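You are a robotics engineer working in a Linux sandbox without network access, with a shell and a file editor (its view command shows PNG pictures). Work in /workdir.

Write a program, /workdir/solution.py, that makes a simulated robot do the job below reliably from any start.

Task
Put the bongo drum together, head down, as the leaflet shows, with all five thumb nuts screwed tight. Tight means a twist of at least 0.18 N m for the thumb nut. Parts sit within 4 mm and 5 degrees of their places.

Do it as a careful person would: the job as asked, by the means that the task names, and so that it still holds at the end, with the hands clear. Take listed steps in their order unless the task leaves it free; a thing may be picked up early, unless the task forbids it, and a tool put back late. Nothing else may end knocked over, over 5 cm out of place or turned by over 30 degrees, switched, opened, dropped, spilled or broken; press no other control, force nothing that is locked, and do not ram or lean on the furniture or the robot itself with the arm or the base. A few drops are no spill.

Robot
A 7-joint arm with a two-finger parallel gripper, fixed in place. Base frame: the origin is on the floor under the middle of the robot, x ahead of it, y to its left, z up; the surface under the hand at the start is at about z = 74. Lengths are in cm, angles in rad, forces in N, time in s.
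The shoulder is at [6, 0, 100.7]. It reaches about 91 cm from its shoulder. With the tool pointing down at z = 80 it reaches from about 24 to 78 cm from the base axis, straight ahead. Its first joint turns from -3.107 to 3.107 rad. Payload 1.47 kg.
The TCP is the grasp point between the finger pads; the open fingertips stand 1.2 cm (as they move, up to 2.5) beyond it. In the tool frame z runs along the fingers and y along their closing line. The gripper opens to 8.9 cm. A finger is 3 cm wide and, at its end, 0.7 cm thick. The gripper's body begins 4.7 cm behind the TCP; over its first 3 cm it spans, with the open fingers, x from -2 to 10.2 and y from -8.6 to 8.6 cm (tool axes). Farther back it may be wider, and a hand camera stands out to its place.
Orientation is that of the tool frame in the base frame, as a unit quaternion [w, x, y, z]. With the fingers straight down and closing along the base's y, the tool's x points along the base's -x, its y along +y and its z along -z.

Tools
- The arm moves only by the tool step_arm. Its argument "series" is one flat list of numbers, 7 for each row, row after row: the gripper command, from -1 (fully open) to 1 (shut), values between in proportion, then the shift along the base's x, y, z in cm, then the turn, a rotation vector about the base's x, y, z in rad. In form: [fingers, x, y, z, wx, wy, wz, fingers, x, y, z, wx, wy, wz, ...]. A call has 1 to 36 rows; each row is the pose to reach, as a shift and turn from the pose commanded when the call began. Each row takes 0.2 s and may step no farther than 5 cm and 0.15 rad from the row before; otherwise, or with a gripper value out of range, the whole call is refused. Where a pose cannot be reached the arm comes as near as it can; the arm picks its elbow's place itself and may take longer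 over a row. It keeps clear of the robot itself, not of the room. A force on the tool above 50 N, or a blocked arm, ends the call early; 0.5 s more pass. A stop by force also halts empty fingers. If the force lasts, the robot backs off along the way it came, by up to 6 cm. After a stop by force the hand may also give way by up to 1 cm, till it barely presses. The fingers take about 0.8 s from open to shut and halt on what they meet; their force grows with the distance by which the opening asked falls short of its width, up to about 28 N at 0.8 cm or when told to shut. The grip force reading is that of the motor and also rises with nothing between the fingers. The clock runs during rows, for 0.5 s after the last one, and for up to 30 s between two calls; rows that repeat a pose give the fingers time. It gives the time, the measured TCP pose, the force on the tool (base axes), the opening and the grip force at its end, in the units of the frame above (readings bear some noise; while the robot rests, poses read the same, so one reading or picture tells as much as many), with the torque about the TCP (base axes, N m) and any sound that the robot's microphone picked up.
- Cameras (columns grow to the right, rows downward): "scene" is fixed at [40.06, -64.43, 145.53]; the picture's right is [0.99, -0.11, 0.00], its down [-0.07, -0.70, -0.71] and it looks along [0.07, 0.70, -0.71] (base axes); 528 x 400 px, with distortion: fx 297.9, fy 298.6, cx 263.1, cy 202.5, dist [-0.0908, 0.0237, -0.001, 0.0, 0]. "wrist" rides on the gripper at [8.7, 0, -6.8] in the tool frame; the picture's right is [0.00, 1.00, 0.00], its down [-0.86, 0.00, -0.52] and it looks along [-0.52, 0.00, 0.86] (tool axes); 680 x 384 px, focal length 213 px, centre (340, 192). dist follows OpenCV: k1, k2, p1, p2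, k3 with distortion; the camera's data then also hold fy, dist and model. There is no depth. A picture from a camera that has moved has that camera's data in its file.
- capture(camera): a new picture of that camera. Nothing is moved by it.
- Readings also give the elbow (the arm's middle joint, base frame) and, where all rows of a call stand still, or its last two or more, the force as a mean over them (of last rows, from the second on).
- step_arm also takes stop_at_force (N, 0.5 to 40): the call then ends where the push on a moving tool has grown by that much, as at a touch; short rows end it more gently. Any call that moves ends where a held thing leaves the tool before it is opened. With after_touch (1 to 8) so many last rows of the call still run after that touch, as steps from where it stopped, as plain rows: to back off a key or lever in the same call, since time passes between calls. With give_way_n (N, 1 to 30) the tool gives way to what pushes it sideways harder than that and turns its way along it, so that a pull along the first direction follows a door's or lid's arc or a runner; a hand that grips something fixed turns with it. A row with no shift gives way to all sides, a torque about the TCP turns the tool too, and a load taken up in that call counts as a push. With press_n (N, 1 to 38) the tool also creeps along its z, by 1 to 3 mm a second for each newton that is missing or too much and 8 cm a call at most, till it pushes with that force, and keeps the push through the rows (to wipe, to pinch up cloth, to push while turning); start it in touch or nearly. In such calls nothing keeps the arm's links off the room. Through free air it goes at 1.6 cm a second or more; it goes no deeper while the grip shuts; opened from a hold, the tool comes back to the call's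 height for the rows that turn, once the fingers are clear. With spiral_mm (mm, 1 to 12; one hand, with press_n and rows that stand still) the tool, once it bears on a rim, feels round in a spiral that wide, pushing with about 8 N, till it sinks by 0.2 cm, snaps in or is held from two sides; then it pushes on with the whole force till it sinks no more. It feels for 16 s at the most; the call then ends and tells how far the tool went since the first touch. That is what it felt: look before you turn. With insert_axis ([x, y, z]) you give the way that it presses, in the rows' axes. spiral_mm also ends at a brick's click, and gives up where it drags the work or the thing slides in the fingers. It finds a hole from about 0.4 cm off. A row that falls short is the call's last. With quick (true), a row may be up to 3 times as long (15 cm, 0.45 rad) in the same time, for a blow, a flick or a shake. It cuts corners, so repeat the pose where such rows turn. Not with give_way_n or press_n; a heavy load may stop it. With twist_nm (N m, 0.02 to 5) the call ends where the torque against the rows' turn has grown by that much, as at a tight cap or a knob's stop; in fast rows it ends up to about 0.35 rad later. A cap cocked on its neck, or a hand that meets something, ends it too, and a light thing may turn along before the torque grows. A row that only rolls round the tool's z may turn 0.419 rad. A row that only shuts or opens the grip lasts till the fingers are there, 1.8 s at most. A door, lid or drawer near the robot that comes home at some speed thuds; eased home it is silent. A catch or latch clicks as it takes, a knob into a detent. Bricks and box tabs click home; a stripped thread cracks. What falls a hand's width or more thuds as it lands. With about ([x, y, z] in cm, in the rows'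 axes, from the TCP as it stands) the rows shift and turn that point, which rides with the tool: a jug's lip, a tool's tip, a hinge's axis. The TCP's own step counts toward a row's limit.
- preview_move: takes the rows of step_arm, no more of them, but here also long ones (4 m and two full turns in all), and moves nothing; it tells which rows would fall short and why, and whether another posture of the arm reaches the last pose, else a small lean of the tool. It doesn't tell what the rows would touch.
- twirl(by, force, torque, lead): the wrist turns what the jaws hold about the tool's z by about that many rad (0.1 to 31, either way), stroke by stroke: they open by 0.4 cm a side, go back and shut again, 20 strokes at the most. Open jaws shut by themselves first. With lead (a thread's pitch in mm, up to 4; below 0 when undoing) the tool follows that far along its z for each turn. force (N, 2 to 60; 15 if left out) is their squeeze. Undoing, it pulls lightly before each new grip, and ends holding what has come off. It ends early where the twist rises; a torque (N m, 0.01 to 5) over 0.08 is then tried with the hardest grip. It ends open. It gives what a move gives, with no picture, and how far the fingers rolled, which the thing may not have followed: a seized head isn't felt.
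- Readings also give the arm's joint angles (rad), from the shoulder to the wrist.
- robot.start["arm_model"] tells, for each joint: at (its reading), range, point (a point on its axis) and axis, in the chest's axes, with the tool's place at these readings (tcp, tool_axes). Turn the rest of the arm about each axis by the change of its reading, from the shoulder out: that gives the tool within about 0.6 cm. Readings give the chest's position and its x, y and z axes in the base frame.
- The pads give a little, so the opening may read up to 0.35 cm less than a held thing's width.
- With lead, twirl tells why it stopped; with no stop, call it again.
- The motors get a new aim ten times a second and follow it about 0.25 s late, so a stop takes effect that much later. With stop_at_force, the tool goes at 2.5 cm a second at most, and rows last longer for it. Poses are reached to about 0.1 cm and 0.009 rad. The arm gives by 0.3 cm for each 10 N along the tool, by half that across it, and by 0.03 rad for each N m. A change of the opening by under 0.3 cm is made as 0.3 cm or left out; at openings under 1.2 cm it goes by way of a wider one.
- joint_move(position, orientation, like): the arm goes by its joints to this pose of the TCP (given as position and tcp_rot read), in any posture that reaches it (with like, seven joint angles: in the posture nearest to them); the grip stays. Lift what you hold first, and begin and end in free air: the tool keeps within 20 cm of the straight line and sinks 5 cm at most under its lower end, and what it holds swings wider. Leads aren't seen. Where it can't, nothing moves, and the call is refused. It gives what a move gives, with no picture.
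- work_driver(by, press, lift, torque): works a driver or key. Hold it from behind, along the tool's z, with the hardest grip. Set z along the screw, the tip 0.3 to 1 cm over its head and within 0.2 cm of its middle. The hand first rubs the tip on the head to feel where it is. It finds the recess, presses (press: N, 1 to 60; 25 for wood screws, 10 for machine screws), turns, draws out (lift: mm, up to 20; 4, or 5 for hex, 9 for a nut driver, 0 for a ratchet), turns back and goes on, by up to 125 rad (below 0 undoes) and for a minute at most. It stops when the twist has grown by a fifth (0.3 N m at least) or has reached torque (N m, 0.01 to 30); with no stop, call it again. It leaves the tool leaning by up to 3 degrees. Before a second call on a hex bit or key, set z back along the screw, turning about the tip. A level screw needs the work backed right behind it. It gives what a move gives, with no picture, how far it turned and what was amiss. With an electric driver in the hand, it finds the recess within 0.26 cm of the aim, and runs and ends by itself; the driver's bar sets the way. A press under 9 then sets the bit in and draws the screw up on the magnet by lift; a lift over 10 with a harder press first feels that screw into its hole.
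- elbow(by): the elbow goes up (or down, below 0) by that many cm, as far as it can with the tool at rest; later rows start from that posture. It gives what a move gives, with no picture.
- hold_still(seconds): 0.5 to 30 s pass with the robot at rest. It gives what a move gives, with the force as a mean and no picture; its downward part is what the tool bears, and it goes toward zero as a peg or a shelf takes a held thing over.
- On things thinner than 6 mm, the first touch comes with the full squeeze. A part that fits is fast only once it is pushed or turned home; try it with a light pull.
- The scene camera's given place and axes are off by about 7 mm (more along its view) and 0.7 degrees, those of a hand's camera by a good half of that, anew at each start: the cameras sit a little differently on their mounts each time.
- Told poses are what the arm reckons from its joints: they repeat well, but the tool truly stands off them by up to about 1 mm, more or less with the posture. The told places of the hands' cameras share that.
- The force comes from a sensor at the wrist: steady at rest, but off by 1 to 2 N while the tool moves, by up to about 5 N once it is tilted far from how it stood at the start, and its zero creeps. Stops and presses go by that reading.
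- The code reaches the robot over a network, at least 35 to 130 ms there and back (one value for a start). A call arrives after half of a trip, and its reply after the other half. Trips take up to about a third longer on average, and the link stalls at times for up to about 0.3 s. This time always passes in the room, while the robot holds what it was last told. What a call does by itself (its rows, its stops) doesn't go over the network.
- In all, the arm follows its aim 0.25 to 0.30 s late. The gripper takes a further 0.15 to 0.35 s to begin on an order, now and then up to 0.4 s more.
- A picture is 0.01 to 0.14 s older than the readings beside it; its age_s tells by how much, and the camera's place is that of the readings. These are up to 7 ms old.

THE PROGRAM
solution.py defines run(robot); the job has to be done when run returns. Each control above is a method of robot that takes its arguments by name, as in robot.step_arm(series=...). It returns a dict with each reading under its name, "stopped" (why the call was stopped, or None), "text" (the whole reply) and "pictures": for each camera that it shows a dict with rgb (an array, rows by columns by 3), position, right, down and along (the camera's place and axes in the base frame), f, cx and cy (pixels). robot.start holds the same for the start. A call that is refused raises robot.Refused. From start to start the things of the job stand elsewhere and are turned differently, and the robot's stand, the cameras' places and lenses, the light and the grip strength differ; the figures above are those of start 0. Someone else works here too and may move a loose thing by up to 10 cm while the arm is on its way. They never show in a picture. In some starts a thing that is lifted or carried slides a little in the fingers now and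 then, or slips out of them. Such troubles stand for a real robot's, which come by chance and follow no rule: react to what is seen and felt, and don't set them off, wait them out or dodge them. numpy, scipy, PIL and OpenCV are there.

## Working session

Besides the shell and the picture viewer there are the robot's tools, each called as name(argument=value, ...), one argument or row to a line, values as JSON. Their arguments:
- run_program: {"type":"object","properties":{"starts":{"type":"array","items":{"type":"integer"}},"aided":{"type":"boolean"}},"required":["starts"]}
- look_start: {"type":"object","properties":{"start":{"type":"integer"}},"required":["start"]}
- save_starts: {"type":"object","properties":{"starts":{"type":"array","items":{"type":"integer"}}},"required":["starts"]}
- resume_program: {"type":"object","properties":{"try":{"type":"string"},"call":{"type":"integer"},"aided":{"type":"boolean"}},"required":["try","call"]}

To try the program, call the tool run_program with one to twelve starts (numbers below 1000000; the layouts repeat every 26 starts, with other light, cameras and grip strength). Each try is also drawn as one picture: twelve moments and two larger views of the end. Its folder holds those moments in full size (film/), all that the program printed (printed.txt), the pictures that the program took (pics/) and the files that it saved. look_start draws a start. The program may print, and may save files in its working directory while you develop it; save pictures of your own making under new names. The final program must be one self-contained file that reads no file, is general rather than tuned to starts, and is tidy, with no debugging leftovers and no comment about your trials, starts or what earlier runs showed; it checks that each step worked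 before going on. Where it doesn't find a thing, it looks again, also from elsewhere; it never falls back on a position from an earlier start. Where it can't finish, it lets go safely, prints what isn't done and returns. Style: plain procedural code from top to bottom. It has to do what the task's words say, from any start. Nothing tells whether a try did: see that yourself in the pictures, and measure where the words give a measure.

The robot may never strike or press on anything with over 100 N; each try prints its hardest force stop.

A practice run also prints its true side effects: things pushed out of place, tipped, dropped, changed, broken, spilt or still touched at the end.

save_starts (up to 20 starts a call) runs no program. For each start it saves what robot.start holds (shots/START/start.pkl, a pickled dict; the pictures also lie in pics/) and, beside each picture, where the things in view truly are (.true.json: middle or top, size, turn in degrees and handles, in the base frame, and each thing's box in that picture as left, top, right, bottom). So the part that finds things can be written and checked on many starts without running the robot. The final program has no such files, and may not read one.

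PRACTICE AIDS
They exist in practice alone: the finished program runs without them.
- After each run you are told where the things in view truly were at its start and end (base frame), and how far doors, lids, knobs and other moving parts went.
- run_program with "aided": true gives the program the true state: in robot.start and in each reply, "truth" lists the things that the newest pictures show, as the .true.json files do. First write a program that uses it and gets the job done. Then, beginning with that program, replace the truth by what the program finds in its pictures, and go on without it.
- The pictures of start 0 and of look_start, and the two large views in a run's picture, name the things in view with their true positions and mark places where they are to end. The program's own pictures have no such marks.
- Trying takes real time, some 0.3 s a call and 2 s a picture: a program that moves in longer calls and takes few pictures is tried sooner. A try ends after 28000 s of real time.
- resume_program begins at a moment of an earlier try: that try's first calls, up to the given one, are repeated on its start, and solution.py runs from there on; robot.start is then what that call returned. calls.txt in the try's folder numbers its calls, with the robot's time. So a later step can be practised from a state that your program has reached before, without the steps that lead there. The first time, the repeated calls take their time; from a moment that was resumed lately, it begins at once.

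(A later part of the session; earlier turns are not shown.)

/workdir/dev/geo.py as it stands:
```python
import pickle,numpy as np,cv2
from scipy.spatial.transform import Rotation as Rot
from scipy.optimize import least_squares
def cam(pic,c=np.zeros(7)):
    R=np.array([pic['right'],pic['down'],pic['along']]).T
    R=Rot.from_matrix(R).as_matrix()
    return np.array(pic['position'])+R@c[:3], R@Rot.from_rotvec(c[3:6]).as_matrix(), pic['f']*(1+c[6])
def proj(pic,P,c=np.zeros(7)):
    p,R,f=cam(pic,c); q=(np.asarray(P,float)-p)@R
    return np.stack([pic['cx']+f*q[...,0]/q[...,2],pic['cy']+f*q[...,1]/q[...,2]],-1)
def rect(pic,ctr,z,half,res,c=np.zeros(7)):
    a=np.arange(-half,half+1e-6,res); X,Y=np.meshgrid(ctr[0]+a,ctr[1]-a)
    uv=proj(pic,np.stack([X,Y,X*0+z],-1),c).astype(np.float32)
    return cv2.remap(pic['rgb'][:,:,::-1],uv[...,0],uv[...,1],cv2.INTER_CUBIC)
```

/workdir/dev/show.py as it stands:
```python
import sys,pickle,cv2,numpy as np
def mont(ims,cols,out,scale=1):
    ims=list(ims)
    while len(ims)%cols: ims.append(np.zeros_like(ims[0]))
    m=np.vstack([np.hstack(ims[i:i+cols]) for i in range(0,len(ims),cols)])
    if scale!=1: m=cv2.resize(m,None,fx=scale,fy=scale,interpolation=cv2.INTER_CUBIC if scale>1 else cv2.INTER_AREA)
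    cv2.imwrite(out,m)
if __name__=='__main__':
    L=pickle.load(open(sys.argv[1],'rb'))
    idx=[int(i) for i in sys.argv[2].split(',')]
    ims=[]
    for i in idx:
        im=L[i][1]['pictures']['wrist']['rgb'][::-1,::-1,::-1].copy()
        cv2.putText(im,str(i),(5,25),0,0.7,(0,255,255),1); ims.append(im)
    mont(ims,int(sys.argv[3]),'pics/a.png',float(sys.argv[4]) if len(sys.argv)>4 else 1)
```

View /workdir/pics/a.png

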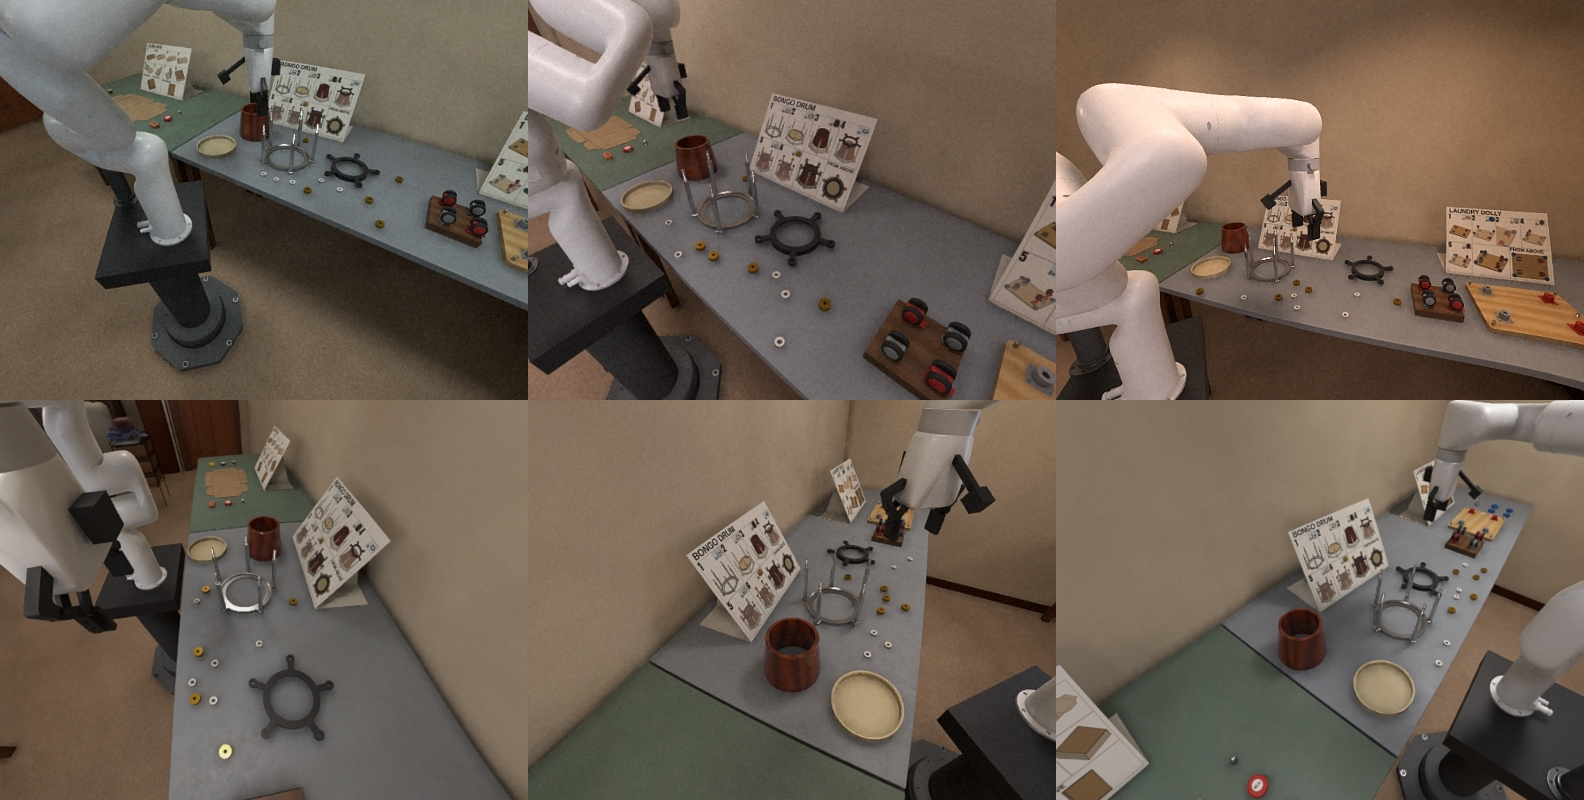

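```bash
cd /workdir
python3 dev/show.py runs/007_start4/log.pkl 2,3,4,9,10,11,13,14,16 3 0.95
```

```text
(no output)
```

View /workdir/pics/a.png

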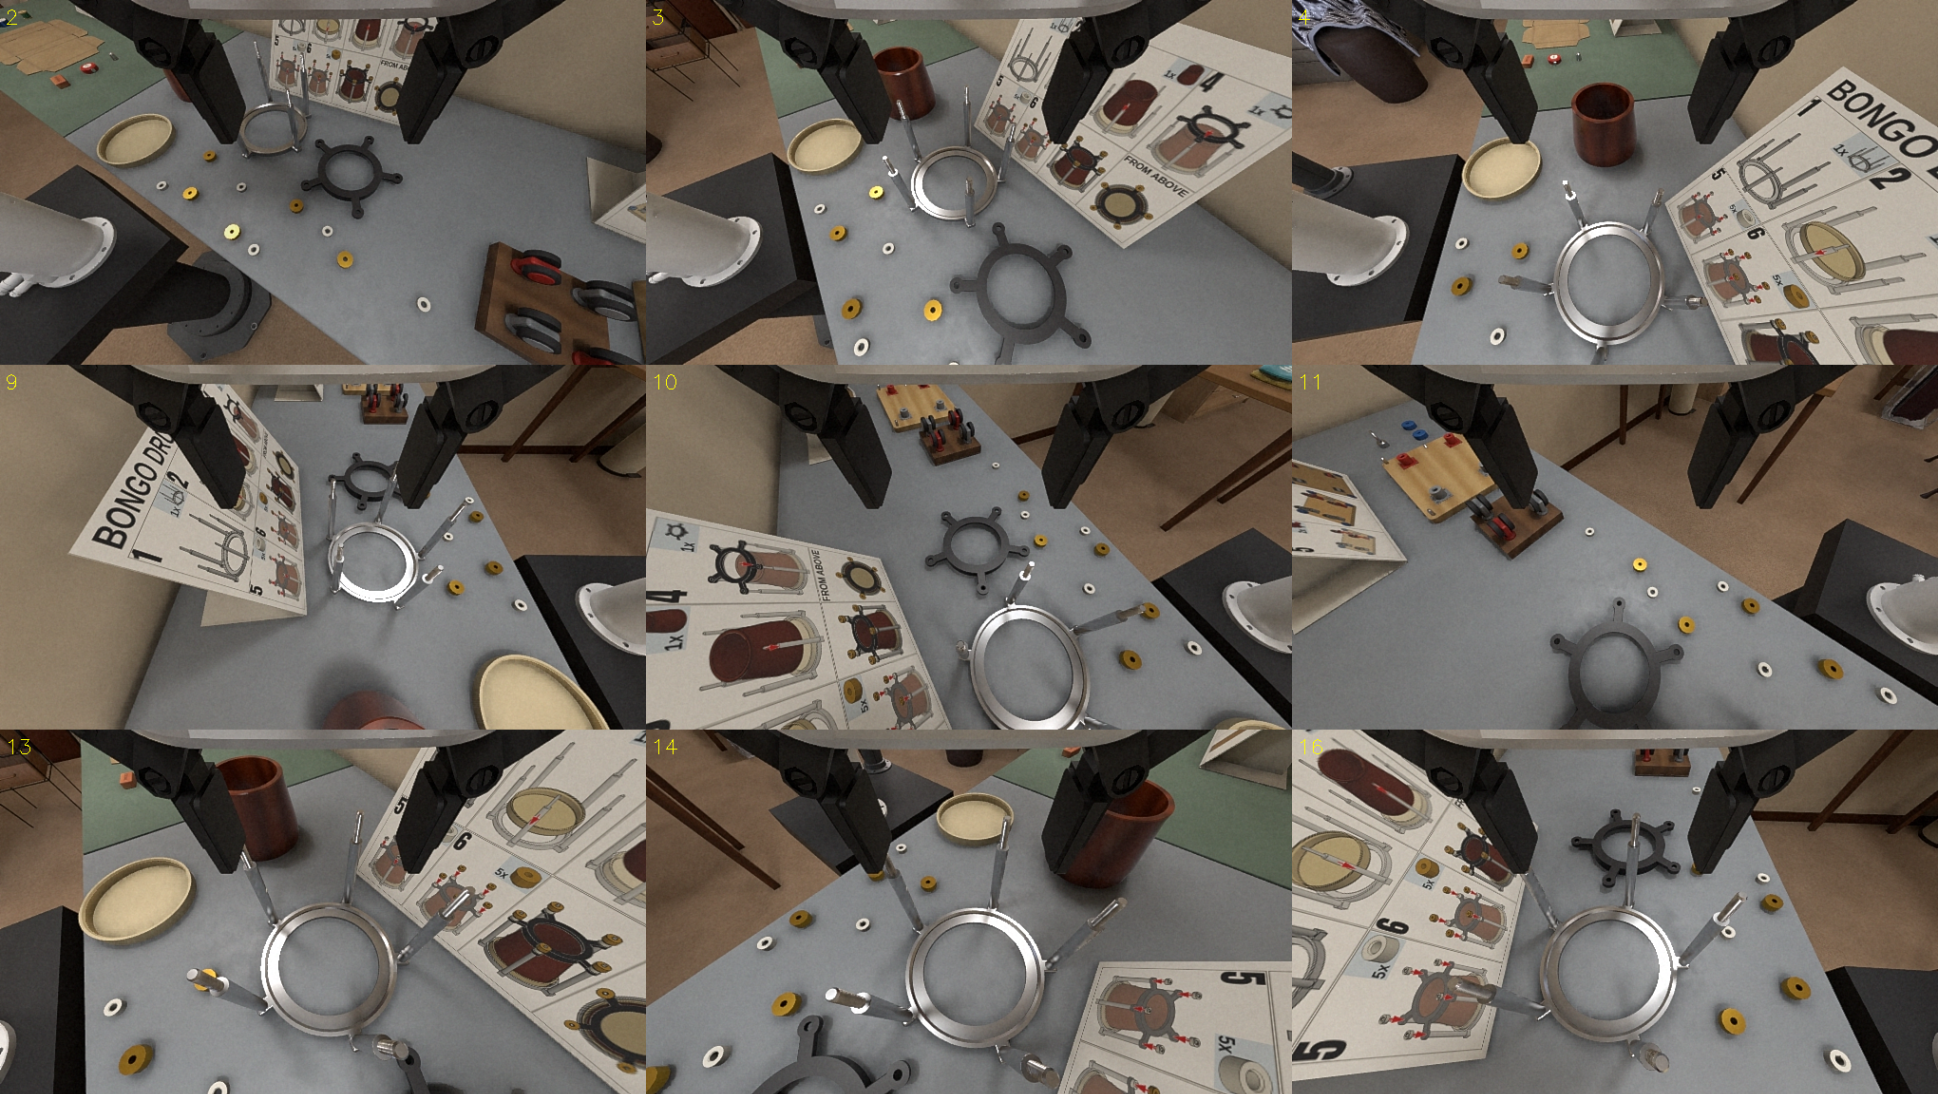

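```bash
cd /workdir; mkdir -p src; cat > src/10_top.py <<'E'
"""Puts the bongo drum together, head down: head, shell, bottom ring, spacers, thumb nuts.

Lengths are in cm, angles in rad. A pose is a 4 x 4 matrix in the base frame. A part's own
frame has its origin in the middle of its underside, with z up and x towards a lug or an eye.
"""
from types import SimpleNamespace

import cv2
import numpy as np
from scipy.optimize import least_squares
from scipy.spatial.transform import Rotation

# The robot
SHOULDER = np.array([6.0, 0.0, 100.7])
MAST = np.array([-13.0, 13.0])
FULL_OPENING = 8.9
WRIST_ROLL = 2.7                 # how far the last joint is used, either way

# The room
BENCH = 74.0
CRUISE = 104.0                   # the TCP's height for moves across the bench

job = SimpleNamespace()


class Trouble(Exception):
    """A step has not worked."""


# ---------------------------------------------------------------- poses

def pose(position=(0, 0, 0), turn=(0, 0, 0)):
    matrix = np.eye(4)
    matrix[:3, :3] = cv2.Rodrigues(np.array(turn, float))[0]
    matrix[:3, 3] = position
    return matrix


def spun(angle):
    return pose(turn=(0, 0, angle))


def shifted(matrix, x=0.0, y=0.0, z=0.0):
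    return pose((x, y, z)) @ matrix


def placed(matrix, points):
    return np.asarray(points) @ matrix[:3, :3].T + matrix[:3, 3]


def turn_between(start, end):
    return Rotation.from_matrix(end[:3, :3] @ start[:3, :3].T).as_rotvec()


def wrap(angle):
    return (angle + np.pi) % (2 * np.pi) - np.pi


def heading(angle):
    return np.array([np.cos(angle), np.sin(angle), 0.0])


def bearing_of(point):
    return np.arctan2(point[1] - SHOULDER[1], point[0] - SHOULDER[0])


def range_of(point):
    return np.hypot(point[1] - SHOULDER[1], point[0] - SHOULDER[0])


def hand_down(position, facing, lean=0.0):
    """Fingers down, camera looking towards `facing`; a lean above 0 lifts the camera."""
    return pose(position, (0, 0, facing)) @ pose(turn=(0, np.pi + lean, 0))


def facing_of(tool):
    return np.arctan2(-tool[0, 1], tool[1, 1])


E
cat > src/20_arm.py <<'E'
# ---------------------------------------------------------------- the arm

def arm_at(angles):
    """The tool's pose, and a point and the direction of each joint's axis."""
    model = job.robot.start["arm_model"]
    frame, points, axes = pose((0, 0, SHOULDER[2])), [], []
    for angle, at, point, axis in zip(angles, model["at"], model["point"], model["axis"]):
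        points.append(placed(frame, point))
        axes.append(frame[:3, :3] @ axis)
        joint = pose(turn=np.multiply(axis, angle - at))
        joint[:3, 3] = point - joint[:3, :3] @ point
        frame = frame @ joint
    tool = pose(model["tcp"])
    tool[:3, :3] = np.transpose(model["tool_axes"])
    return frame @ tool, np.array(points), np.array(axes)


def solve_arm(tool, swing):
    """Joint angles for a pose, with the elbow `swing` cm to the right of the arm's plane."""
    bearing = bearing_of(tool[:3, 3])
    right = heading(bearing - np.pi / 2)
    twist = min(swing / 10, 1.0)
    angles = np.array([bearing - twist, 0.3, twist, 1.7, 0, 1.3,
                       wrap(bearing - facing_of(tool) - np.pi)])
    low, high = np.transpose(job.robot.start["arm_model"]["range"]) + [[0.1], [-0.1]]
    low[3], low[6], high[6] = 0.62, -WRIST_ROLL, WRIST_ROLL
    for _ in range(30):
        now, points, axes = arm_at(angles)
        miss = np.r_[tool[:3, 3] - now[:3, 3], 30 * turn_between(now, tool)]
        elbow = np.cross(axes, points[3] - points) @ right * (np.arange(7) < 3)
        slopes = np.vstack([np.cross(axes, now[:3, 3] - points).T, 30 * axes.T,
                            0.1 * elbow, 0.1 * np.eye(7)[2], 0.3 * np.eye(7)])
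        wanted = np.r_[miss, 0.1 * (swing - (points[3] - SHOULDER) @ right),
                       0.1 * (twist - angles[2]), np.zeros(7)]
        step = np.linalg.lstsq(slopes, wanted, rcond=None)[0]
        angles = np.clip(angles + step / max(1, np.abs(step).max() / 0.4), low, high)
        if np.linalg.norm(miss) < 0.1 and np.abs(step).max() < 0.02:
            return angles
    return None


def posture(tool):
    """Elbow-up joint angles that reach a pose and keep the forearm off the mast, or None."""
    for swing in (0, 4, 8, 12, 16):
        angles = solve_arm(tool, swing)
        if angles is None:
            return None
        points = arm_at(angles)[1]
        forearm = np.linspace(points[3], points[4], 5)[:, :2]
        if np.all(np.linalg.norm(forearm - MAST, axis=1) > (16.5, 16.5, 14.5, 11.5, 10.5)):
            return angles
    return None


def note(reply):
    """Keeps the newest readings."""
    w, x, y, z = reply["tcp_rot"]
    job.tool = pose(reply["position"], Rotation.from_quat([x, y, z, w]).as_rotvec())
    job.width = reply["gripper_width"]
    job.force = np.array(reply["wrist_force"])
    job.reply = reply
    return reply


def run_rows(rows, **options):
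    """Runs rows of (shift, turn) with the present grip."""
    series = [float(value) for row in rows for value in (job.grip, *row)]
    return note(job.robot.step_arm(series=series, **options))


def move(tool, pace=4.0, **options):
    """Goes straight to a pose, `pace` cm a row."""
    while True:
        way = np.r_[tool[:3, 3] - job.tool[:3, 3], turn_between(job.tool, tool)]
        count = int(max(np.linalg.norm(way[:3]) / pace, np.linalg.norm(way[3:]) / 0.14)) + 1
        reply = run_rows([way * (row + 1) / count for row in range(min(count, 36))], **options)
        if count <= 36 or reply["stopped"]:
            return reply


def set_fingers(opening):
    job.grip = 1 - 2 * opening / FULL_OPENING
    return run_rows([np.zeros(6)])


def swing_to(tool):
    """Goes by the joints, through free air, into the posture planned for a pose."""
    angles = posture(tool)
    if angles is None:
        raise Trouble("a pose is out of reach")
    x, y, z, w = Rotation.from_matrix(tool[:3, :3]).as_quat().tolist()
    return note(job.robot.joint_move(position=tool[:3, 3].tolist(), orientation=[w, x, y, z],
                                     like=angles.tolist()))


E
cat > dev/gather.py <<'E'
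import pickle
def polar(r,b,z): return SHOULDER*[1,1,0]+r*heading(b)+[0,0,z]
def run(robot):
    job.robot=robot; job.grip=-1.0; note(robot.start)
    T={}; LOG=[]; f=open('out.txt','w')
    def tn(r):
        for t in r['truth']:
            if not any(np.linalg.norm(np.array(t['centre'])-u['centre'])<0.5 for u in T.get(t['name'],[])): T.setdefault(t['name'],[]).append(t)
    def shot(name):
        r=robot.capture(camera='wrist'); r['state']=job.reply; tn(r); LOG.append((name,r))
    def go(t):
        try:
            r=swing_to(t); print(t[:3,3].round(1),posture(t).round(2),r['joint angles'],r['t'],file=f); return True
        except (Trouble,robot.Refused) as e: print('FAIL',e,t[:3,3].round(1),posture(t)); return False
    tn(robot.start)
    h=np.array(T['drum hoop'][0]['centre']); b0=bearing_of(h)
    if job.tool[2,3]<105: move(shifted(job.tool,z=105-job.tool[2,3]))
    for b in np.radians(range(-100,101,25)):
        if go(hand_down(polar(46,b,106),b+np.pi/2)): shot('sweep1')
    for d in np.radians([65,40,15,-10,-35,-60]):
        b=min(b0+65/57.3,2.0)+d-65/57.3
        if go(hand_down(polar(54,b,106),b-np.pi/2)): shot('sweep2')
    for i,d in enumerate(np.radians([45,135,225,315])):
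        go(hand_down([h[0],h[1],104 if i==0 else 96],b0+d))
        if i==0: move(hand_down([h[0],h[1],96],b0+d))
        shot('hoop')
    for n in ['drum head','drum shell','bottom ring']:
        c=np.array(T[n][0]['centre']); b=bearing_of(c); r=min(range_of(c),64)
        if go(hand_down(polar(r,b,98),b-np.pi/2)): shot(n)
    t=job.tool.copy()
    for d in [(0.3,0,0,0),(0.05,0.05,0,0.003),(0,0.1,-0.5,-0.003),(-1,-1,-2,0.02)]:
        t=shifted(t,*d[:3])@spun(d[3])
        for k in range(3):
            move(t); print(d,(job.tool[:3,3]-t[:3,3]).round(2),turn_between(t,job.tool).round(4),job.reply['t'],file=f)
    LOG.append(('truth',T))
    pickle.dump(LOG,open('log.pkl','wb'))
E
cat src/10_top.py src/20_arm.py dev/gather.py > solution.py
```

```text
(no output)
```

run_program(
  starts=[24,5,7,8,13,19],
  aided=true,
)

```text
start 24: the program ran to its end; ended at 66 s after 55 calls; force stops 0; side effects: none; picture: runs/009_start24/film.png
truly, at the start (base frame, cm): drum hoop middle [3.7, 54.2, 82.4], turned 172.0 degrees; drum head middle [-22.1, 33.8, 74.9], turned 116.0 degrees; drum shell middle [-22.1, 58.6, 80.2], turned -5.0 degrees; bottom ring middle [35.4, 54.4, 74.9], turned 2.0 degrees; lug spacer middle [-0.5, 25.3, 74.4], turned 21.0 degrees; lug spacer middle [4.3, 38.4, 74.4], turned -107.0 degrees; lug spacer middle [33.1, 31.4, 74.4], turned -150.0 degrees; lug spacer middle [22.0, 29.5, 74.4], turned -100.0 degrees; lug spacer middle [54.5, 38.3, 74.4], turned -172.0 degrees; thumb nut middle [49.6, 32.3, 74.7], turned -137.0 degrees; thumb nut middle [14.9, 38.2, 74.7], turned 84.0 degrees; thumb nut middle [29.6, 36.4, 74.7], turned 21.0 degrees; thumb nut middle [42.0, 34.3, 74.7], turned -143.0 degrees; thumb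 nut middle [58.7, 44.5, 74.7], turned -144.0 degrees
truly, at the end (base frame, cm): drum hoop middle [3.7, 54.2, 82.4], turned 172.0 degrees; drum head middle [-22.1, 33.8, 74.9], turned 116.0 degrees; drum shell middle [-22.1, 58.6, 80.2], turned -5.0 degrees; bottom ring middle [35.4, 54.4, 74.9], turned 2.0 degrees; lug spacer middle [-0.5, 25.3, 74.4], turned 21.0 degrees; lug spacer middle [4.3, 38.4, 74.4], turned -107.0 degrees; lug spacer middle [33.1, 31.4, 74.4], turned -150.0 degrees; lug spacer middle [22.0, 29.5, 74.4], turned -100.0 degrees; lug spacer middle [54.5, 38.3, 74.4], turned -172.0 degrees; thumb nut middle [49.6, 32.3, 74.7], turned -137.0 degrees; thumb nut middle [14.9, 38.2, 74.7], turned 84.0 degrees; thumb nut middle [29.6, 36.4, 74.7], turned 21.0 degrees; thumb nut middle [42.0, 34.3, 74.7], turned -143.0 degrees; thumb nut middle [58.7, 44.5, 74.7], turned -144.0 degrees; leaflet middle [13.0, 82.1, 87.3], turned 0.0 degrees; braked castor middle [70.0, 48.5, 78.2], turned 0.0 degrees
FAIL a pose is out of reach [-22.1  33.8  98. ] None

start 5: the program ran to its end; ended at 67 s after 57 calls; force stops 0; side effects: none; picture: runs/009_start5/film.png
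truly, at the start (base frame, cm): drum hoop middle [23.4, 50.7, 82.4], turned 16.0 degrees; drum head middle [-5.5, 35.8, 74.9], turned 12.0 degrees; drum shell middle [-9.0, 58.9, 80.2], turned -23.0 degrees; bottom ring middle [50.7, 52.9, 74.9], turned 5.0 degrees; lug spacer middle [29.5, 29.3, 74.4], turned -158.0 degrees; lug spacer middle [44.2, 35.0, 74.4], turned -155.0 degrees; lug spacer middle [35.7, 32.1, 74.4], turned 58.0 degrees; lug spacer middle [70.4, 45.5, 74.4], turned -105.0 degrees; lug spacer middle [65.5, 33.9, 74.4], turned 12.0 degrees; thumb nut middle [8.0, 33.2, 74.7], turned -152.0 degrees; thumb nut middle [60.8, 34.4, 74.7], turned -108.0 degrees; thumb nut middle [23.3, 27.7, 74.7], turned 83.0 degrees; thumb nut middle [61.3, 27.9, 74.7], turned 175.0 degrees; thumb nut middle [54.7, 34.3, 74.7], turned -126.0 degrees; leaflet middle [30.7, 79.2, 87.3], turned 0.0 degrees
truly, at the end (base frame, cm): drum hoop middle [23.4, 50.7, 82.4], turned 16.0 degrees; drum head middle [-5.5, 35.8, 74.9], turned 12.0 degrees; drum shell middle [-9.0, 58.9, 80.2], turned -23.0 degrees; bottom ring middle [50.7, 52.9, 74.9], turned 5.0 degrees; lug spacer middle [29.5, 29.3, 74.4], turned -158.0 degrees; lug spacer middle [44.2, 35.0, 74.4], turned -155.0 degrees; lug spacer middle [35.7, 32.1, 74.4], turned 58.0 degrees; lug spacer middle [70.4, 45.5, 74.4], turned -105.0 degrees; lug spacer middle [65.5, 33.9, 74.4], turned 12.0 degrees; thumb nut middle [8.0, 33.2, 74.7], turned -152.0 degrees; thumb nut middle [60.8, 34.4, 74.7], turned -108.0 degrees; thumb nut middle [23.3, 27.7, 74.7], turned 83.0 degrees; thumb nut middle [61.3, 27.9, 74.7], turned 175.0 degrees; thumb nut middle [54.7, 34.3, 74.7], turned -126.0 degrees; leaflet middle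 [30.7, 79.2, 87.3], turned 0.0 degrees; plain castor middle [84.5, 39.5, 78.2], turned 0.0 degrees

start 7: the program ran to its end; ended at 64 s after 56 calls; force stops 0; side effects: none; picture: runs/009_start7/film.png
truly, at the start (base frame, cm): drum hoop middle [6.2, 46.0, 82.4], turned 1.0 degrees; drum head middle [-23.2, 35.4, 74.9], turned -113.0 degrees; drum shell middle [-19.9, 57.5, 80.2], turned 175.0 degrees; bottom ring middle [31.1, 52.2, 74.9], turned 1.0 degrees; lug spacer middle [33.5, 33.4, 74.4], turned -116.0 degrees; lug spacer middle [55.6, 33.5, 74.4], turned 32.0 degrees; lug spacer middle [45.0, 28.8, 74.4], turned -121.0 degrees; lug spacer middle [46.0, 46.1, 74.4], turned -144.0 degrees; lug spacer middle [40.6, 32.3, 74.4], turned -163.0 degrees; thumb nut middle [5.7, 62.6, 74.7], turned 70.0 degrees; thumb nut middle [21.2, 33.1, 74.7], turned 21.0 degrees; thumb nut middle [0.1, 31.2, 74.7], turned 145.0 degrees; thumb nut middle [55.9, 39.9, 74.7], turned -11.0 degrees; thumb nut middle [28.4, 29.5, 74.7], turned -152.0 degrees; leaflet middle [11.9, 78.2, 87.3], turned -5.0 degrees
truly, at the end (base frame, cm): drum hoop middle [6.2, 46.0, 82.4], turned 1.0 degrees; drum head middle [-23.2, 35.4, 74.9], turned -113.0 degrees; drum shell middle [-19.9, 57.5, 80.2], turned 175.0 degrees; bottom ring middle [31.1, 52.2, 74.9], turned 1.0 degrees; lug spacer middle [33.5, 33.4, 74.4], turned -116.0 degrees; lug spacer middle [55.6, 33.5, 74.4], turned 32.0 degrees; lug spacer middle [45.0, 28.8, 74.4], turned -121.0 degrees; lug spacer middle [46.0, 46.1, 74.4], turned -144.0 degrees; lug spacer middle [40.6, 32.3, 74.4], turned -163.0 degrees; thumb nut middle [5.7, 62.6, 74.7], turned 70.0 degrees; thumb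 nut middle [21.2, 33.1, 74.7], turned 21.0 degrees; thumb nut middle [0.1, 31.2, 74.7], turned 145.0 degrees; thumb nut middle [55.9, 39.9, 74.7], turned -11.0 degrees; thumb nut middle [28.4, 29.5, 74.7], turned -152.0 degrees; leaflet middle [11.9, 78.2, 87.3], turned -5.0 degrees; braked castor middle [70.0, 48.5, 78.2], turned 0.0 degrees
FAIL a pose is out of reach [-23.2  35.4  98. ] None

start 8: the program ran to its end; ended at 63 s after 58 calls; force stops 0; side effects: none; picture: runs/009_start8/film.png
truly, at the start (base frame, cm): drum hoop middle [11.0, 62.0, 82.4], turned -102.0 degrees; drum head middle [-19.5, 47.2, 74.9], turned -5.0 degrees; drum shell middle [-18.7, 68.3, 80.2], turned -85.0 degrees; bottom ring middle [41.7, 62.5, 74.9], turned -91.0 degrees; lug spacer middle [-5.6, 39.5, 74.4], turned -140.0 degrees; lug spacer middle [26.3, 53.6, 74.4], turned 108.0 degrees; lug spacer middle [39.1, 41.1, 74.4], turned -112.0 degrees; lug spacer middle [49.9, 36.2, 74.4], turned -104.0 degrees; lug spacer middle [51.9, 46.6, 74.4], turned 50.0 degrees; thumb nut middle [22.1, 44.5, 74.7], turned -149.0 degrees; thumb nut middle [60.1, 55.7, 74.7], turned 34.0 degrees; thumb nut middle [34.1, 40.4, 74.7], turned 107.0 degrees; thumb nut middle [42.4, 48.2, 74.7], turned -89.0 degrees; thumb nut middle [7.5, 41.3, 74.7], turned -75.0 degrees
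truly, at the end (base frame, cm): drum hoop middle [11.0, 62.0, 82.4], turned -102.0 degrees; drum head middle [-19.5, 47.2, 74.9], turned -5.0 degrees; drum shell middle [-18.7, 68.3, 80.2], turned -85.0 degrees; bottom ring middle [41.7, 62.5, 74.9], turned -91.0 degrees; lug spacer middle [-5.6, 39.5, 74.4], turned -140.0 degrees; lug spacer middle [26.3, 53.6, 74.4], turned 108.0 degrees; lug spacer middle [39.1, 41.1, 74.4], turned -112.0 degrees; lug spacer middle [49.9, 36.2, 74.4], turned -104.0 degrees; lug spacer middle [51.9, 46.6, 74.4], turned 50.0 degrees; thumb nut middle [22.1, 44.5, 74.7], turned -149.0 degrees; thumb nut middle [60.1, 55.7, 74.7], turned 34.0 degrees; thumb nut middle [34.1, 40.4, 74.7], turned 107.0 degrees; thumb nut middle [42.4, 48.2, 74.7], turned -89.0 degrees; thumb nut middle [7.5, 41.3, 74.7], turned -75.0 degrees; braked castor middle [70.0, 58.5, 78.2], turned 0.0 degrees; plain castor middle [69.5, 49.5, 78.2], turned 0.0 degrees

start 13: the program ran to its end; ended at 66 s after 58 calls; force stops 0; side effects: none; picture: runs/009_start13/film.png
truly, at the start (base frame, cm): drum hoop middle [12.4, 56.2, 82.4], turned -1.0 degrees; drum head middle [-9.5, 46.8, 74.9], turned 0.0 degrees; drum shell middle [-10.6, 66.4, 80.2], turned -103.0 degrees; bottom ring middle [40.5, 63.5, 74.9], turned 0.0 degrees; lug spacer middle [63.9, 47.2, 74.4], turned -89.0 degrees; lug spacer middle [57.8, 50.6, 74.4], turned -161.0 degrees; lug spacer middle [8.5, 41.9, 74.4], turned -10.0 degrees; lug spacer middle [35.1, 44.1, 74.4], turned -46.0 degrees; lug spacer middle [56.2, 68.8, 74.4], turned 72.0 degrees; thumb nut middle [26.8, 46.4, 74.7], turned 1.0 degrees; thumb nut middle [39.8, 47.5, 74.7], turned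 -11.0 degrees; thumb nut middle [25.0, 69.9, 74.7], turned 93.0 degrees; thumb nut middle [45.7, 49.6, 74.7], turned 3.0 degrees; thumb nut middle [50.9, 47.1, 74.7], turned -165.0 degrees
truly, at the end (base frame, cm): drum hoop middle [12.4, 56.2, 82.4], turned -1.0 degrees; bottom ring middle [40.5, 63.5, 74.9], turned 0.0 degrees; lug spacer middle [63.9, 47.2, 74.4], turned -89.0 degrees; lug spacer middle [57.8, 50.6, 74.4], turned -161.0 degrees; lug spacer middle [35.1, 44.1, 74.4], turned -46.0 degrees; lug spacer middle [56.2, 68.8, 74.4], turned 72.0 degrees; thumb nut middle [26.8, 46.4, 74.7], turned 1.0 degrees; thumb nut middle [39.8, 47.5, 74.7], turned -11.0 degrees; thumb nut middle [45.7, 49.6, 74.7], turned 3.0 degrees; thumb nut middle [50.9, 47.1, 74.7], turned -165.0 degrees; leaflet middle [14.6, 86.9, 87.3], turned 0.0 degrees; plain castor middle [74.5, 49.5, 78.2], turned 0.0 degrees

start 19: the program ran to its end; ended at 68 s after 57 calls; force stops 0; side effects: none; picture: runs/009_start19/film.png
truly, at the start (base frame, cm): drum hoop middle [59.5, 31.5, 82.4], turned -39.0 degrees; drum head middle [24.5, 39.7, 74.9], turned 127.0 degrees; drum shell middle [41.0, 52.6, 80.2], turned 59.0 degrees; bottom ring middle [88.0, 6.7, 74.9], turned -102.0 degrees; lug spacer middle [43.3, 25.0, 74.4], turned -121.0 degrees; lug spacer middle [37.0, 31.4, 74.4], turned -79.0 degrees; lug spacer middle [37.8, 23.8, 74.4], turned -54.0 degrees; lug spacer middle [72.0, -4.7, 74.4], turned 84.0 degrees; lug spacer middle [75.2, -16.4, 74.4], turned 9.0 degrees; thumb nut middle [55.6, 11.5, 74.7], turned -117.0 degrees; thumb nut middle [60.6, 8.8, 74.7], turned -39.0 degrees; thumb nut middle [71.7, 18.1, 74.7], turned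 -122.0 degrees; thumb nut middle [49.2, 8.1, 74.7], turned 97.0 degrees; thumb nut middle [50.6, 17.2, 74.7], turned -94.0 degrees
truly, at the end (base frame, cm): drum hoop middle [59.5, 31.5, 82.4], turned -39.0 degrees; drum head middle [24.5, 39.7, 74.9], turned 127.0 degrees; drum shell middle [41.0, 52.6, 80.2], turned 59.0 degrees; bottom ring middle [88.0, 6.7, 74.9], turned -102.0 degrees; lug spacer middle [43.3, 25.0, 74.4], turned -121.0 degrees; lug spacer middle [37.0, 31.4, 74.4], turned -79.0 degrees; lug spacer middle [37.8, 23.8, 74.4], turned -54.0 degrees; lug spacer middle [72.0, -4.7, 74.4], turned 84.0 degrees; lug spacer middle [75.2, -16.4, 74.4], turned 9.0 degrees; thumb nut middle [55.6, 11.5, 74.7], turned -117.0 degrees; thumb nut middle [60.6, 8.8, 74.7], turned -39.0 degrees; thumb nut middle [71.7, 18.1, 74.7], turned -122.0 degrees; thumb nut middle [49.2, 8.1, 74.7], turned 97.0 degrees; thumb nut middle [50.6, 17.2, 74.7], turned -94.0 degrees; plain castor middle [91.2, -21.3, 78.2], turned -45.0 degrees; braked castor middle [98.0, -15.3, 78.2], turned -45.0 degrees
truly, parts that move: card box lid flap turns from 90 (shut) to 0 (open) degrees: 0 at the start, 0 to 0 on the way, 0 at the end
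```

```bash
cd /workdir; d=$(ls -d runs/*start24 | tail -1); tail -27 $d/out.txt | cut -c1-170
```

```text
[ 35.6  35.2 106. ] [ 0.87 -0.07  0.    1.85  0.    1.36  1.57] [0.841, -0.072, 0.033, 1.854, -0.002, 1.361, 1.576] 15.1
[ 17.9  44.4 106. ] [ 1.31 -0.07  0.    1.85  0.    1.36  1.57] [1.304, -0.073, 0.01, 1.857, -0.003, 1.353, 1.574] 16.6
[ -2.   45.3 106. ] [ 1.74 -0.07  0.    1.85  0.    1.36  1.57] [1.695, -0.066, 0.044, 1.847, 0.003, 1.361, 1.566] 18.9
[-16.5  49.1 106. ] [ 1.09  0.42  1.16  1.49 -0.39  1.48 -1.31] [1.091, 0.41, 1.155, 1.499, -0.375, 1.473, -1.319] 23.8
[  6.4  54.  106. ] [ 1.56  0.21 -0.    1.51  0.    1.42 -1.57] [1.59, 0.211, -0.031, 1.513, 0.007, 1.412, -1.576] 26.2
[ 29.2  48.8 106. ] [ 1.13  0.21 -0.    1.51  0.    1.42 -1.57] [1.164, 0.216, -0.04, 1.506, 0.01, 1.419, -1.578] 28.4
[ 47.6  34.4 106. ] [ 0.69  0.21 -0.    1.51  0.    1.42 -1.57] [0.672, 0.211, 0.021, 1.511, -0.002, 1.419, -1.569] 30.1
[ 58.3  13.6 106. ] [ 0.26  0.21 -0.    1.51  0.    1.42 -1.57] [0.262, 0.213, -0.005, 1.51, 0.003, 1.419, -1.574] 32.3
[ 59.1  -9.8 106. ] [-0.18  0.21 -0.    1.51  0.    1.42 -1.57] [-0.178, 0.215, -0.002, 1.506, 0.0, 1.422, -1.573] 33.9
[  3.7  54.2 104. ] [ 1.61  0.22 -0.    1.56  0.    1.36  2.36] [1.576, 0.22, 0.038, 1.557, -0.005, 1.365, 2.358] 40.1
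[ 3.7 54.2 96. ] [ 1.61  0.25 -0.    1.75  0.    1.14  0.79] [1.55, 0.25, 0.072, 1.749, -0.023, 1.145, 0.801] 44.0
[ 3.7 54.2 96. ] [ 1.61  0.25 -0.    1.75  0.    1.14 -0.79] [1.531, 0.248, 0.093, 1.751, -0.026, 1.141, -0.77] 46.8
[ 3.7 54.2 96. ] [ 1.61  0.25 -0.    1.75  0.    1.14 -2.36] [1.51, 0.25, 0.115, 1.749, -0.031, 1.147, -2.337] 49.5
[-21.7  57.7  98. ] [ 1.49  0.81  0.95  1.11 -0.63  1.5  -1.27] [1.503, 0.801, 0.934, 1.105, -0.614, 1.503, -1.279] 51.7
[35.4 54.4 98. ] [ 1.08  0.52 -0.    1.3   0.    1.32 -1.57] [1.047, 0.522, 0.044, 1.295, -0.021, 1.328, -1.557] 54.4
(0.3, 0, 0, 0) [ 0.12 -0.02 -0.01] [0. 0. 0.] 56.1
(0.3, 0, 0, 0) [-0.01  0.   -0.02] [0. 0. 0.] 57.0
(0.3, 0, 0, 0) [ 0.   -0.01 -0.03] [0. 0. 0.] 57.8
(0.05, 0.05, 0, 0.003) [ 0.07 -0.08  0.08] [0.    0.    0.003] 58.6
(0.05, 0.05, 0, 0.003) [-0.03  0.03 -0.07] [0.    0.    0.003] 59.5
(0.05, 0.05, 0, 0.003) [-0.05  0.01  0.04] [-0.     -0.     -0.0053] 60.3
(0, 0.1, -0.5, -0.003) [0.07 0.03 0.02] [ 0.  0. -0.] 61.2
(0, 0.1, -0.5, -0.003) [-0.05  0.    0.03] [ 0.0019 -0.0005 -0.    ] 62.0
(0, 0.1, -0.5, -0.003) [ 0.05  0.01 -0.02] [ 0.  0. -0.] 62.8
(-1, -1, -2, 0.02) [-0.07 -0.05 -0.05] [ 0.0019 -0.0005  0.0016] 63.8
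(-1, -1, -2, 0.02) [ 0.06 -0.03 -0.05] [ 0.0019 -0.0005  0.0016] 64.7
(-1, -1, -2, 0.02) [-0.04  0.08  0.04] [-0.0039  0.001  -0.0047] 65.5
```

```bash
cd /workdir
cat > dev/cal.py <<'E'
import sys,json; sys.path.insert(0,'dev')
from geo import *
def load(path):
    L=pickle.load(open(path,'rb')); T=L[-1][1]; return L[:-1],T
def calib(L,T,freef=False):
    sp=[t['centre'][:2] for t in T['lug spacer']]
    obs=[]
    for i,(n,r) in enumerate(L):
        pic=r['pictures']['wrist']; im=pic['rgb'].astype(np.float32); g=im.min(2)
        for j,s in enumerate(sp):
            p,R,f=cam(pic); q=(np.array([*s,74.9])-p)@R
            if q[2]<5 or q[2]>45: continue
            u=proj(pic,[*s,74.9])
            if not (25<u[0]<655 and 25<u[1]<215): continue
            a=rect(pic,s,74.9,3,0.1).astype(np.float32).min(2)
            Y,X=np.mgrid[-15:16,-15:16]*0.1; rr=np.hypot(X,Y); t=cv2.GaussianBlur(((rr>0.46)&(rr<1.0)).astype(np.float32),(0,0),1.2)
            m=cv2.matchTemplate(a,t,cv2.TM_CCOEFF_NORMED); _,v,_,(x,y)=cv2.minMaxLoc(m)
            if v<0.8 or not(0<x<30 and 0<y<30): continue
            dx=0.5*(m[y,x-1]-m[y,x+1])/(m[y,x-1]-2*m[y,x]+m[y,x+1]); dy=0.5*(m[y-1,x]-m[y+1,x])/(m[y-1,x]-2*m[y,x]+m[y+1,x])
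            obs.append((pic,j,proj(pic,[s[0]+(x+dx-15)*.1,s[1]-(y+dy-15)*.1,74.9])))
    def res(x): return np.concatenate([proj(p,[*(np.array(sp[j])+x[7+2*j:9+2*j]),74.9],x[:7])-u for p,j,u in obs]+[x[7:]*0.3,x[6:7]*(1 if freef else 1e4)])
    o=least_squares(res,np.zeros(7+2*len(sp)),loss='soft_l1',f_scale=0.3)
    return o.x[:7],len(obs),np.sqrt(np.mean(o.fun[:2*len(obs)]**2)),o.x[7:]
RUNS=['runs/009_start%d'%s for s in (24,5,7,8,13,19)]+['runs/007_start0','runs/007_start4']
if __name__=='__main__':
    np.set_printoptions(suppress=True,linewidth=200,precision=4)
    C={}
    for d in RUNS:
        L,T=load(d+'/log.pkl')
        c,n,e,x=calib(L,T); C[d]=c; print(d,c,n,round(e,2),x.round(2))
        c,n,e,x=calib(L,T,True); print('   free f',c,round(e,2))
    pickle.dump(C,open('dev/C.pkl','wb'))
E
python3 dev/cal.py
```

```text
runs/009_start24 [ 0.4326 -0.121  -0.361  -0.0033 -0.0062  0.0027  0.    ] 9 0.08 [ 0.04  0.22 -0.05  0.14  0.   -0.    0.11  0.18  0.07  0.12]
   free f [ 0.3126 -0.2213 -0.894  -0.0057 -0.0036  0.0023  0.0137] 0.06
runs/009_start5 [-0.4462  0.0725 -0.936  -0.0059  0.0043 -0.0021  0.    ] 4 0.0 [ 0.01  0.01 -0.03 -0.01 -0.   -0.    0.   -0.01  0.01  0.  ]
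   free f [-0.4439  0.0712 -0.9473 -0.0059  0.0042 -0.0021  0.0003] 0.0
runs/009_start7 [ 0.5114  0.4738 -0.1025  0.0031  0.0004 -0.0054  0.    ] 15 0.08 [ 0.04  0.01  0.02 -0.06  0.02 -0.01  0.05  0.02 -0.02 -0.05]
   free f [ 0.5448  0.4507 -0.3168  0.0027 -0.0004 -0.0059  0.0069] 0.08
runs/009_start8 [ 0.0356 -0.0591 -0.2071  0.0059  0.0114 -0.0015  0.    ] 20 0.13 [ 0.04  0.13  0.11  0.12  0.13  0.08  0.18 -0.02  0.19  0.04]
   free f [ 0.0376 -0.0571 -0.2219  0.006   0.0113 -0.0015  0.0005] 0.13
runs/009_start13 [ 0.855   0.3378 -0.2224 -0.0009 -0.0026  0.0025 -0.    ] 17 0.09 [-0.04 -0.14  0.06 -0.15  0.03 -0.03  0.   -0.09  0.04 -0.15]
   free f [ 0.8536  0.3341 -0.1327 -0.001  -0.0024  0.0021 -0.0033] 0.08
runs/009_start19 [-0.2282 -0.1904 -0.3179  0.0013  0.0046  0.0059  0.    ] 20 0.21 [-0.07  0.04 -0.1   0.03 -0.08 -0.04 -0.1   0.   -0.08  0.04]
   free f [-0.2278 -0.1889 -0.3273  0.0014  0.0046  0.0059  0.0004] 0.21
runs/007_start0 [-0.2358  0.2111  0.0279 -0.0076  0.0069  0.0027 -0.    ] 28 0.29 [-0.08  0.01 -0.05 -0.04 -0.06 -0.02  0.03  0.01 -0.01  0.07]
   free f [-0.256   0.207   0.1129 -0.0077  0.0074  0.0027 -0.0031] 0.29
runs/007_start4 [-0.1674  0.1346 -0.2293 -0.0027  0.0095 -0.0027 -0.    ] 14 0.12 [-0.01 -0.05  0.01  0.   -0.03 -0.12 -0.04 -0.07 -0.06 -0.04]
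   free f [-0.1666  0.1438 -0.1486 -0.0025  0.0095 -0.0027 -0.0022] 0.12
```

```bash
cd /workdir; cat > dev/rz.py <<'E'
import sys; sys.path.insert(0,'dev')
from cal import *
from show import mont
from scipy.optimize import minimize
C=pickle.load(open('dev/C.pkl','rb'))
def prep(L):
    V=[]
    for n,r in L:
        p=r['pictures']['wrist']; g=cv2.GaussianBlur(p['rgb'].astype(np.float32),(0,0),0.6)
        V.append((p,cv2.Scharr(g,-1,1,0)/32,cv2.Scharr(g,-1,0,1)/32))
    return V
A=np.linspace(0,2*np.pi,120,endpoint=False); U=np.stack([np.cos(A),np.sin(A),0*A],1); Tn=np.stack([-np.sin(A),np.cos(A),0*A],1)
def score(V,c,ctr,rs,z):
    tot=0;cnt=0
    P=np.array([ctr[0],ctr[1],z])+np.asarray(rs)[:,None,None]*U
    for p,gx,gy in V:
        u=proj(p,P,c); t=proj(p,P+0.01*Tn,c)-u; t/=np.linalg.norm(t,axis=-1,keepdims=True)
        ok=(u[...,0]>2)&(u[...,0]<677)&(u[...,1]>2)&(u[...,1]<235); u=u.astype(np.float32)
        g=np.linalg.norm(cv2.remap(gx,u[...,0],u[...,1],1)*t[...,1:]-cv2.remap(gy,u[...,0],u[...,1],1)*t[...,:1],axis=-1)
        tot=tot+(np.sqrt(g)*ok).sum(1); cnt=cnt+ok.sum(1)
    return tot/np.maximum(cnt,1)
def near(V,ctr,d): return [v for v in V if np.linalg.norm(v[0]['position']-ctr)<d and (ctr-v[0]['position'])@v[0]['along']>5]
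if __name__=='__main__':
  out=[]
  for name,zs,rs,ref in [('drum hoop',(73.6,76),(6.5,10),[(7.15,74.3)]),('drum head',(73.6,76.6),(6.5,10),None),('drum shell',(85,87.4),(4.5,8),None),('drum shell',(73.6,76),(5,8.5),None),('bottom ring',(73.6,76.4),(4.5,8),[(7.15,75.8),(5.35,75.8)])]:
    Z=np.arange(zs[0],zs[1],0.05); Rr=np.arange(*rs,0.025); M=0
    for d in ['runs/009_start7','runs/009_start8','runs/009_start13','runs/009_start19','runs/007_start4']:
        L,T=load(d+'/log.pkl'); c=C[d]; ctr=np.array(T[name][0]['centre']); V=near(prep(L),ctr,52)
        if ref:
            a=np.radians(T[name][0]['yaw']+90); f=lambda x:-sum(score(V,c,x,[r],z)[0] for r,z in ref)
            x0=min([ctr[:2]+s*0.95*np.array([np.cos(a),np.sin(a)])+[i,j] for s in(-1,1) for i in (-.15,0,.15) for j in (-.15,0,.15)],key=f)
            x=minimize(f,x0,method='Nelder-Mead',options=dict(initial_simplex=[x0,x0+[.1,0],x0+[0,.1]])).x; print(name,x,ctr,np.linalg.norm(x-ctr[:2])); ctr=x
        M=M+np.array([score(V,c,ctr,Rr,z) for z in Z])
    from scipy.ndimage import maximum_filter
    pk=np.argwhere((M==maximum_filter(M,7))&(M>M.min()+0.3*np.ptp(M))); print(name,[(round(Rr[j],2),round(Z[i]-74,2),round(M[i,j]/5,1)) for i,j in pk])
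    im=cv2.applyColorMap(((M-M.min())/np.ptp(M)*255).astype(np.uint8)[::-1],cv2.COLORMAP_JET); im=cv2.resize(im,(560,300)); cv2.putText(im,f'{name} r{rs} z{zs}',(5,15),0,0.5,(255,255,255),1); out.append(im)
  mont(out,3,'pics/a.png')
E
python3 dev/rz.py | sed 's/np.float64//g'
```

```text
drum hoop [ 6.2265437  45.13901012] [ 6.2 46.  82.4] 0.8613989482161455
drum hoop [10.25923634 62.20025048] [11.  62.  82.4] 0.7673532775437895
drum hoop [12.45364506 55.31093669] [12.4 56.2 82.4] 0.8906802779029415
drum hoop [58.87441401 30.79822952] [59.5 31.5 82.4] 0.9401274524910875
drum hoop [ 49.51231497 -11.34737901] [ 48.8 -11.3  82.4] 0.7138889171003852
drum hoop [((9.05), (-0.15), (4.6)), ((8.88), (0.15), (4.7)), ((9.48), (0.25), (4.3)), ((8.65), (0.5), (4.6)), ((7.18), (0.6), (5.1)), ((8.98), (1.0), (4.7)), ((9.43), (1.3), (4.9))]
drum head [((8.43), (-0.15), (4.3)), ((7.9), (0.3), (4.4)), ((8.1), (1.3), (5.2)), ((8.53), (1.9), (6.6))]
drum shell [((6.35), (12.45), (4.4)), ((5.45), (12.6), (4.6)), ((5.95), (13.05), (3.3)), ((5.63), (13.25), (3.2))]
drum shell [((7.43), (-0.4), (2.6)), ((7.7), (0.15), (2.8))]
bottom ring [31.00699339 51.19449642] [31.1 52.2 74.9] 1.0097958573551655
bottom ring [40.71257031 62.60303997] [41.7 62.5 74.9] 0.9927913284277697
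bottom ring [40.4220952  62.41063656] [40.5 63.5 74.9] 1.0921455326868588
bottom ring [86.88679349  7.0022274 ] [88.   6.7 74.9] 1.1535034208990786
bottom ring [ 47.45122265 -35.61912434] [ 48.5 -35.5  74.9] 1.055520983395709
bottom ring [((4.98), (0.95), (3.6)), ((7.6), (1.2), (3.4)), ((5.48), (1.85), (4.0)), ((7.2), (1.85), (3.9)), ((7.93), (2.4), (2.1))]
```

View /workdir/pics/a.png

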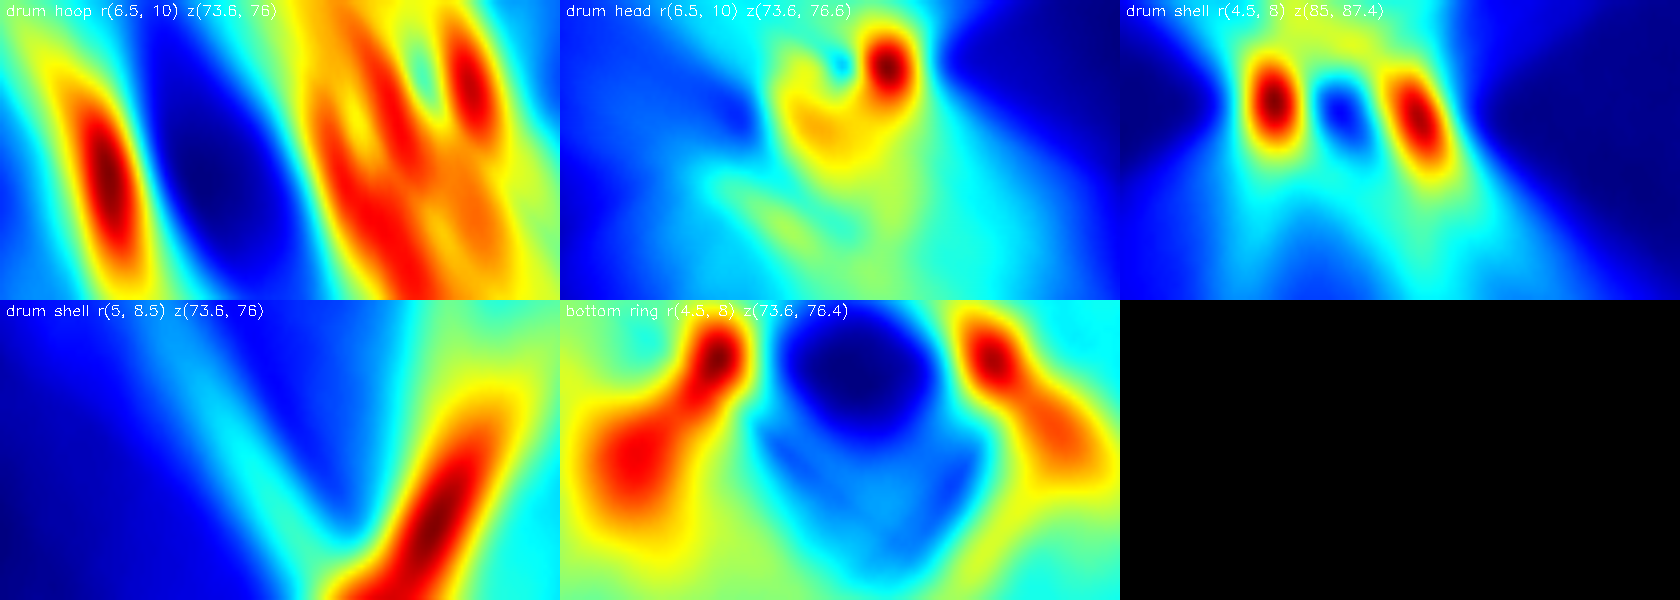

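```bash
cd /workdir; cat > dev/close.py <<'E'
import pickle
def run(robot):
    job.robot=robot; job.grip=-1.0; note(robot.start); LOG=[]
    def v(name,cam,facing,lean):
        t=hand_down((0,0,0),np.radians(facing),lean); t[:3,3]=np.array(cam)-t[:3,:3]@[8.7,0,-6.8]
        try:
            up=shifted(t,z=104-t[2,3]); swing_to(up); r=move(t,stop_at_force=8)
            r=robot.capture(camera='wrist'); r['state']=job.reply; LOG.append((name,r)); print(name,job.tool[:3,3],job.reply['stopped'])
            move(up)
        except (Trouble,robot.Refused) as e: print('FAIL',name,e)
    v('stud',(38.5,-18,96),90,-0.35)
    v('stud',(34,-14,95.5),40,-0.5)
    v('stud',(39,-8,99),-90,0)
    v('hoop',(44,-38,82),75,-0.5)
    v('hoop',(43,-13,102),50,0.0)
    v('head',(34,-1,82),110,-0.3)
    v('head',(28,8,85),90,0)
    v('shell',(46,46,83),-75,-0.6)
    v('shell',(53,13,97),90,0)
    v('ring',(50,-52,82.5),100,-0.3)
    v('ring',(57,-39,85),120,0)
    v('nut',(34,-33,83.5),90,0)
    v('nut',(33,-42,83.5),90,0)
    pickle.dump(LOG,open('log.pkl','wb'))
E
cat src/10_top.py src/20_arm.py dev/close.py > solution.py
```

```text
(no output)
```

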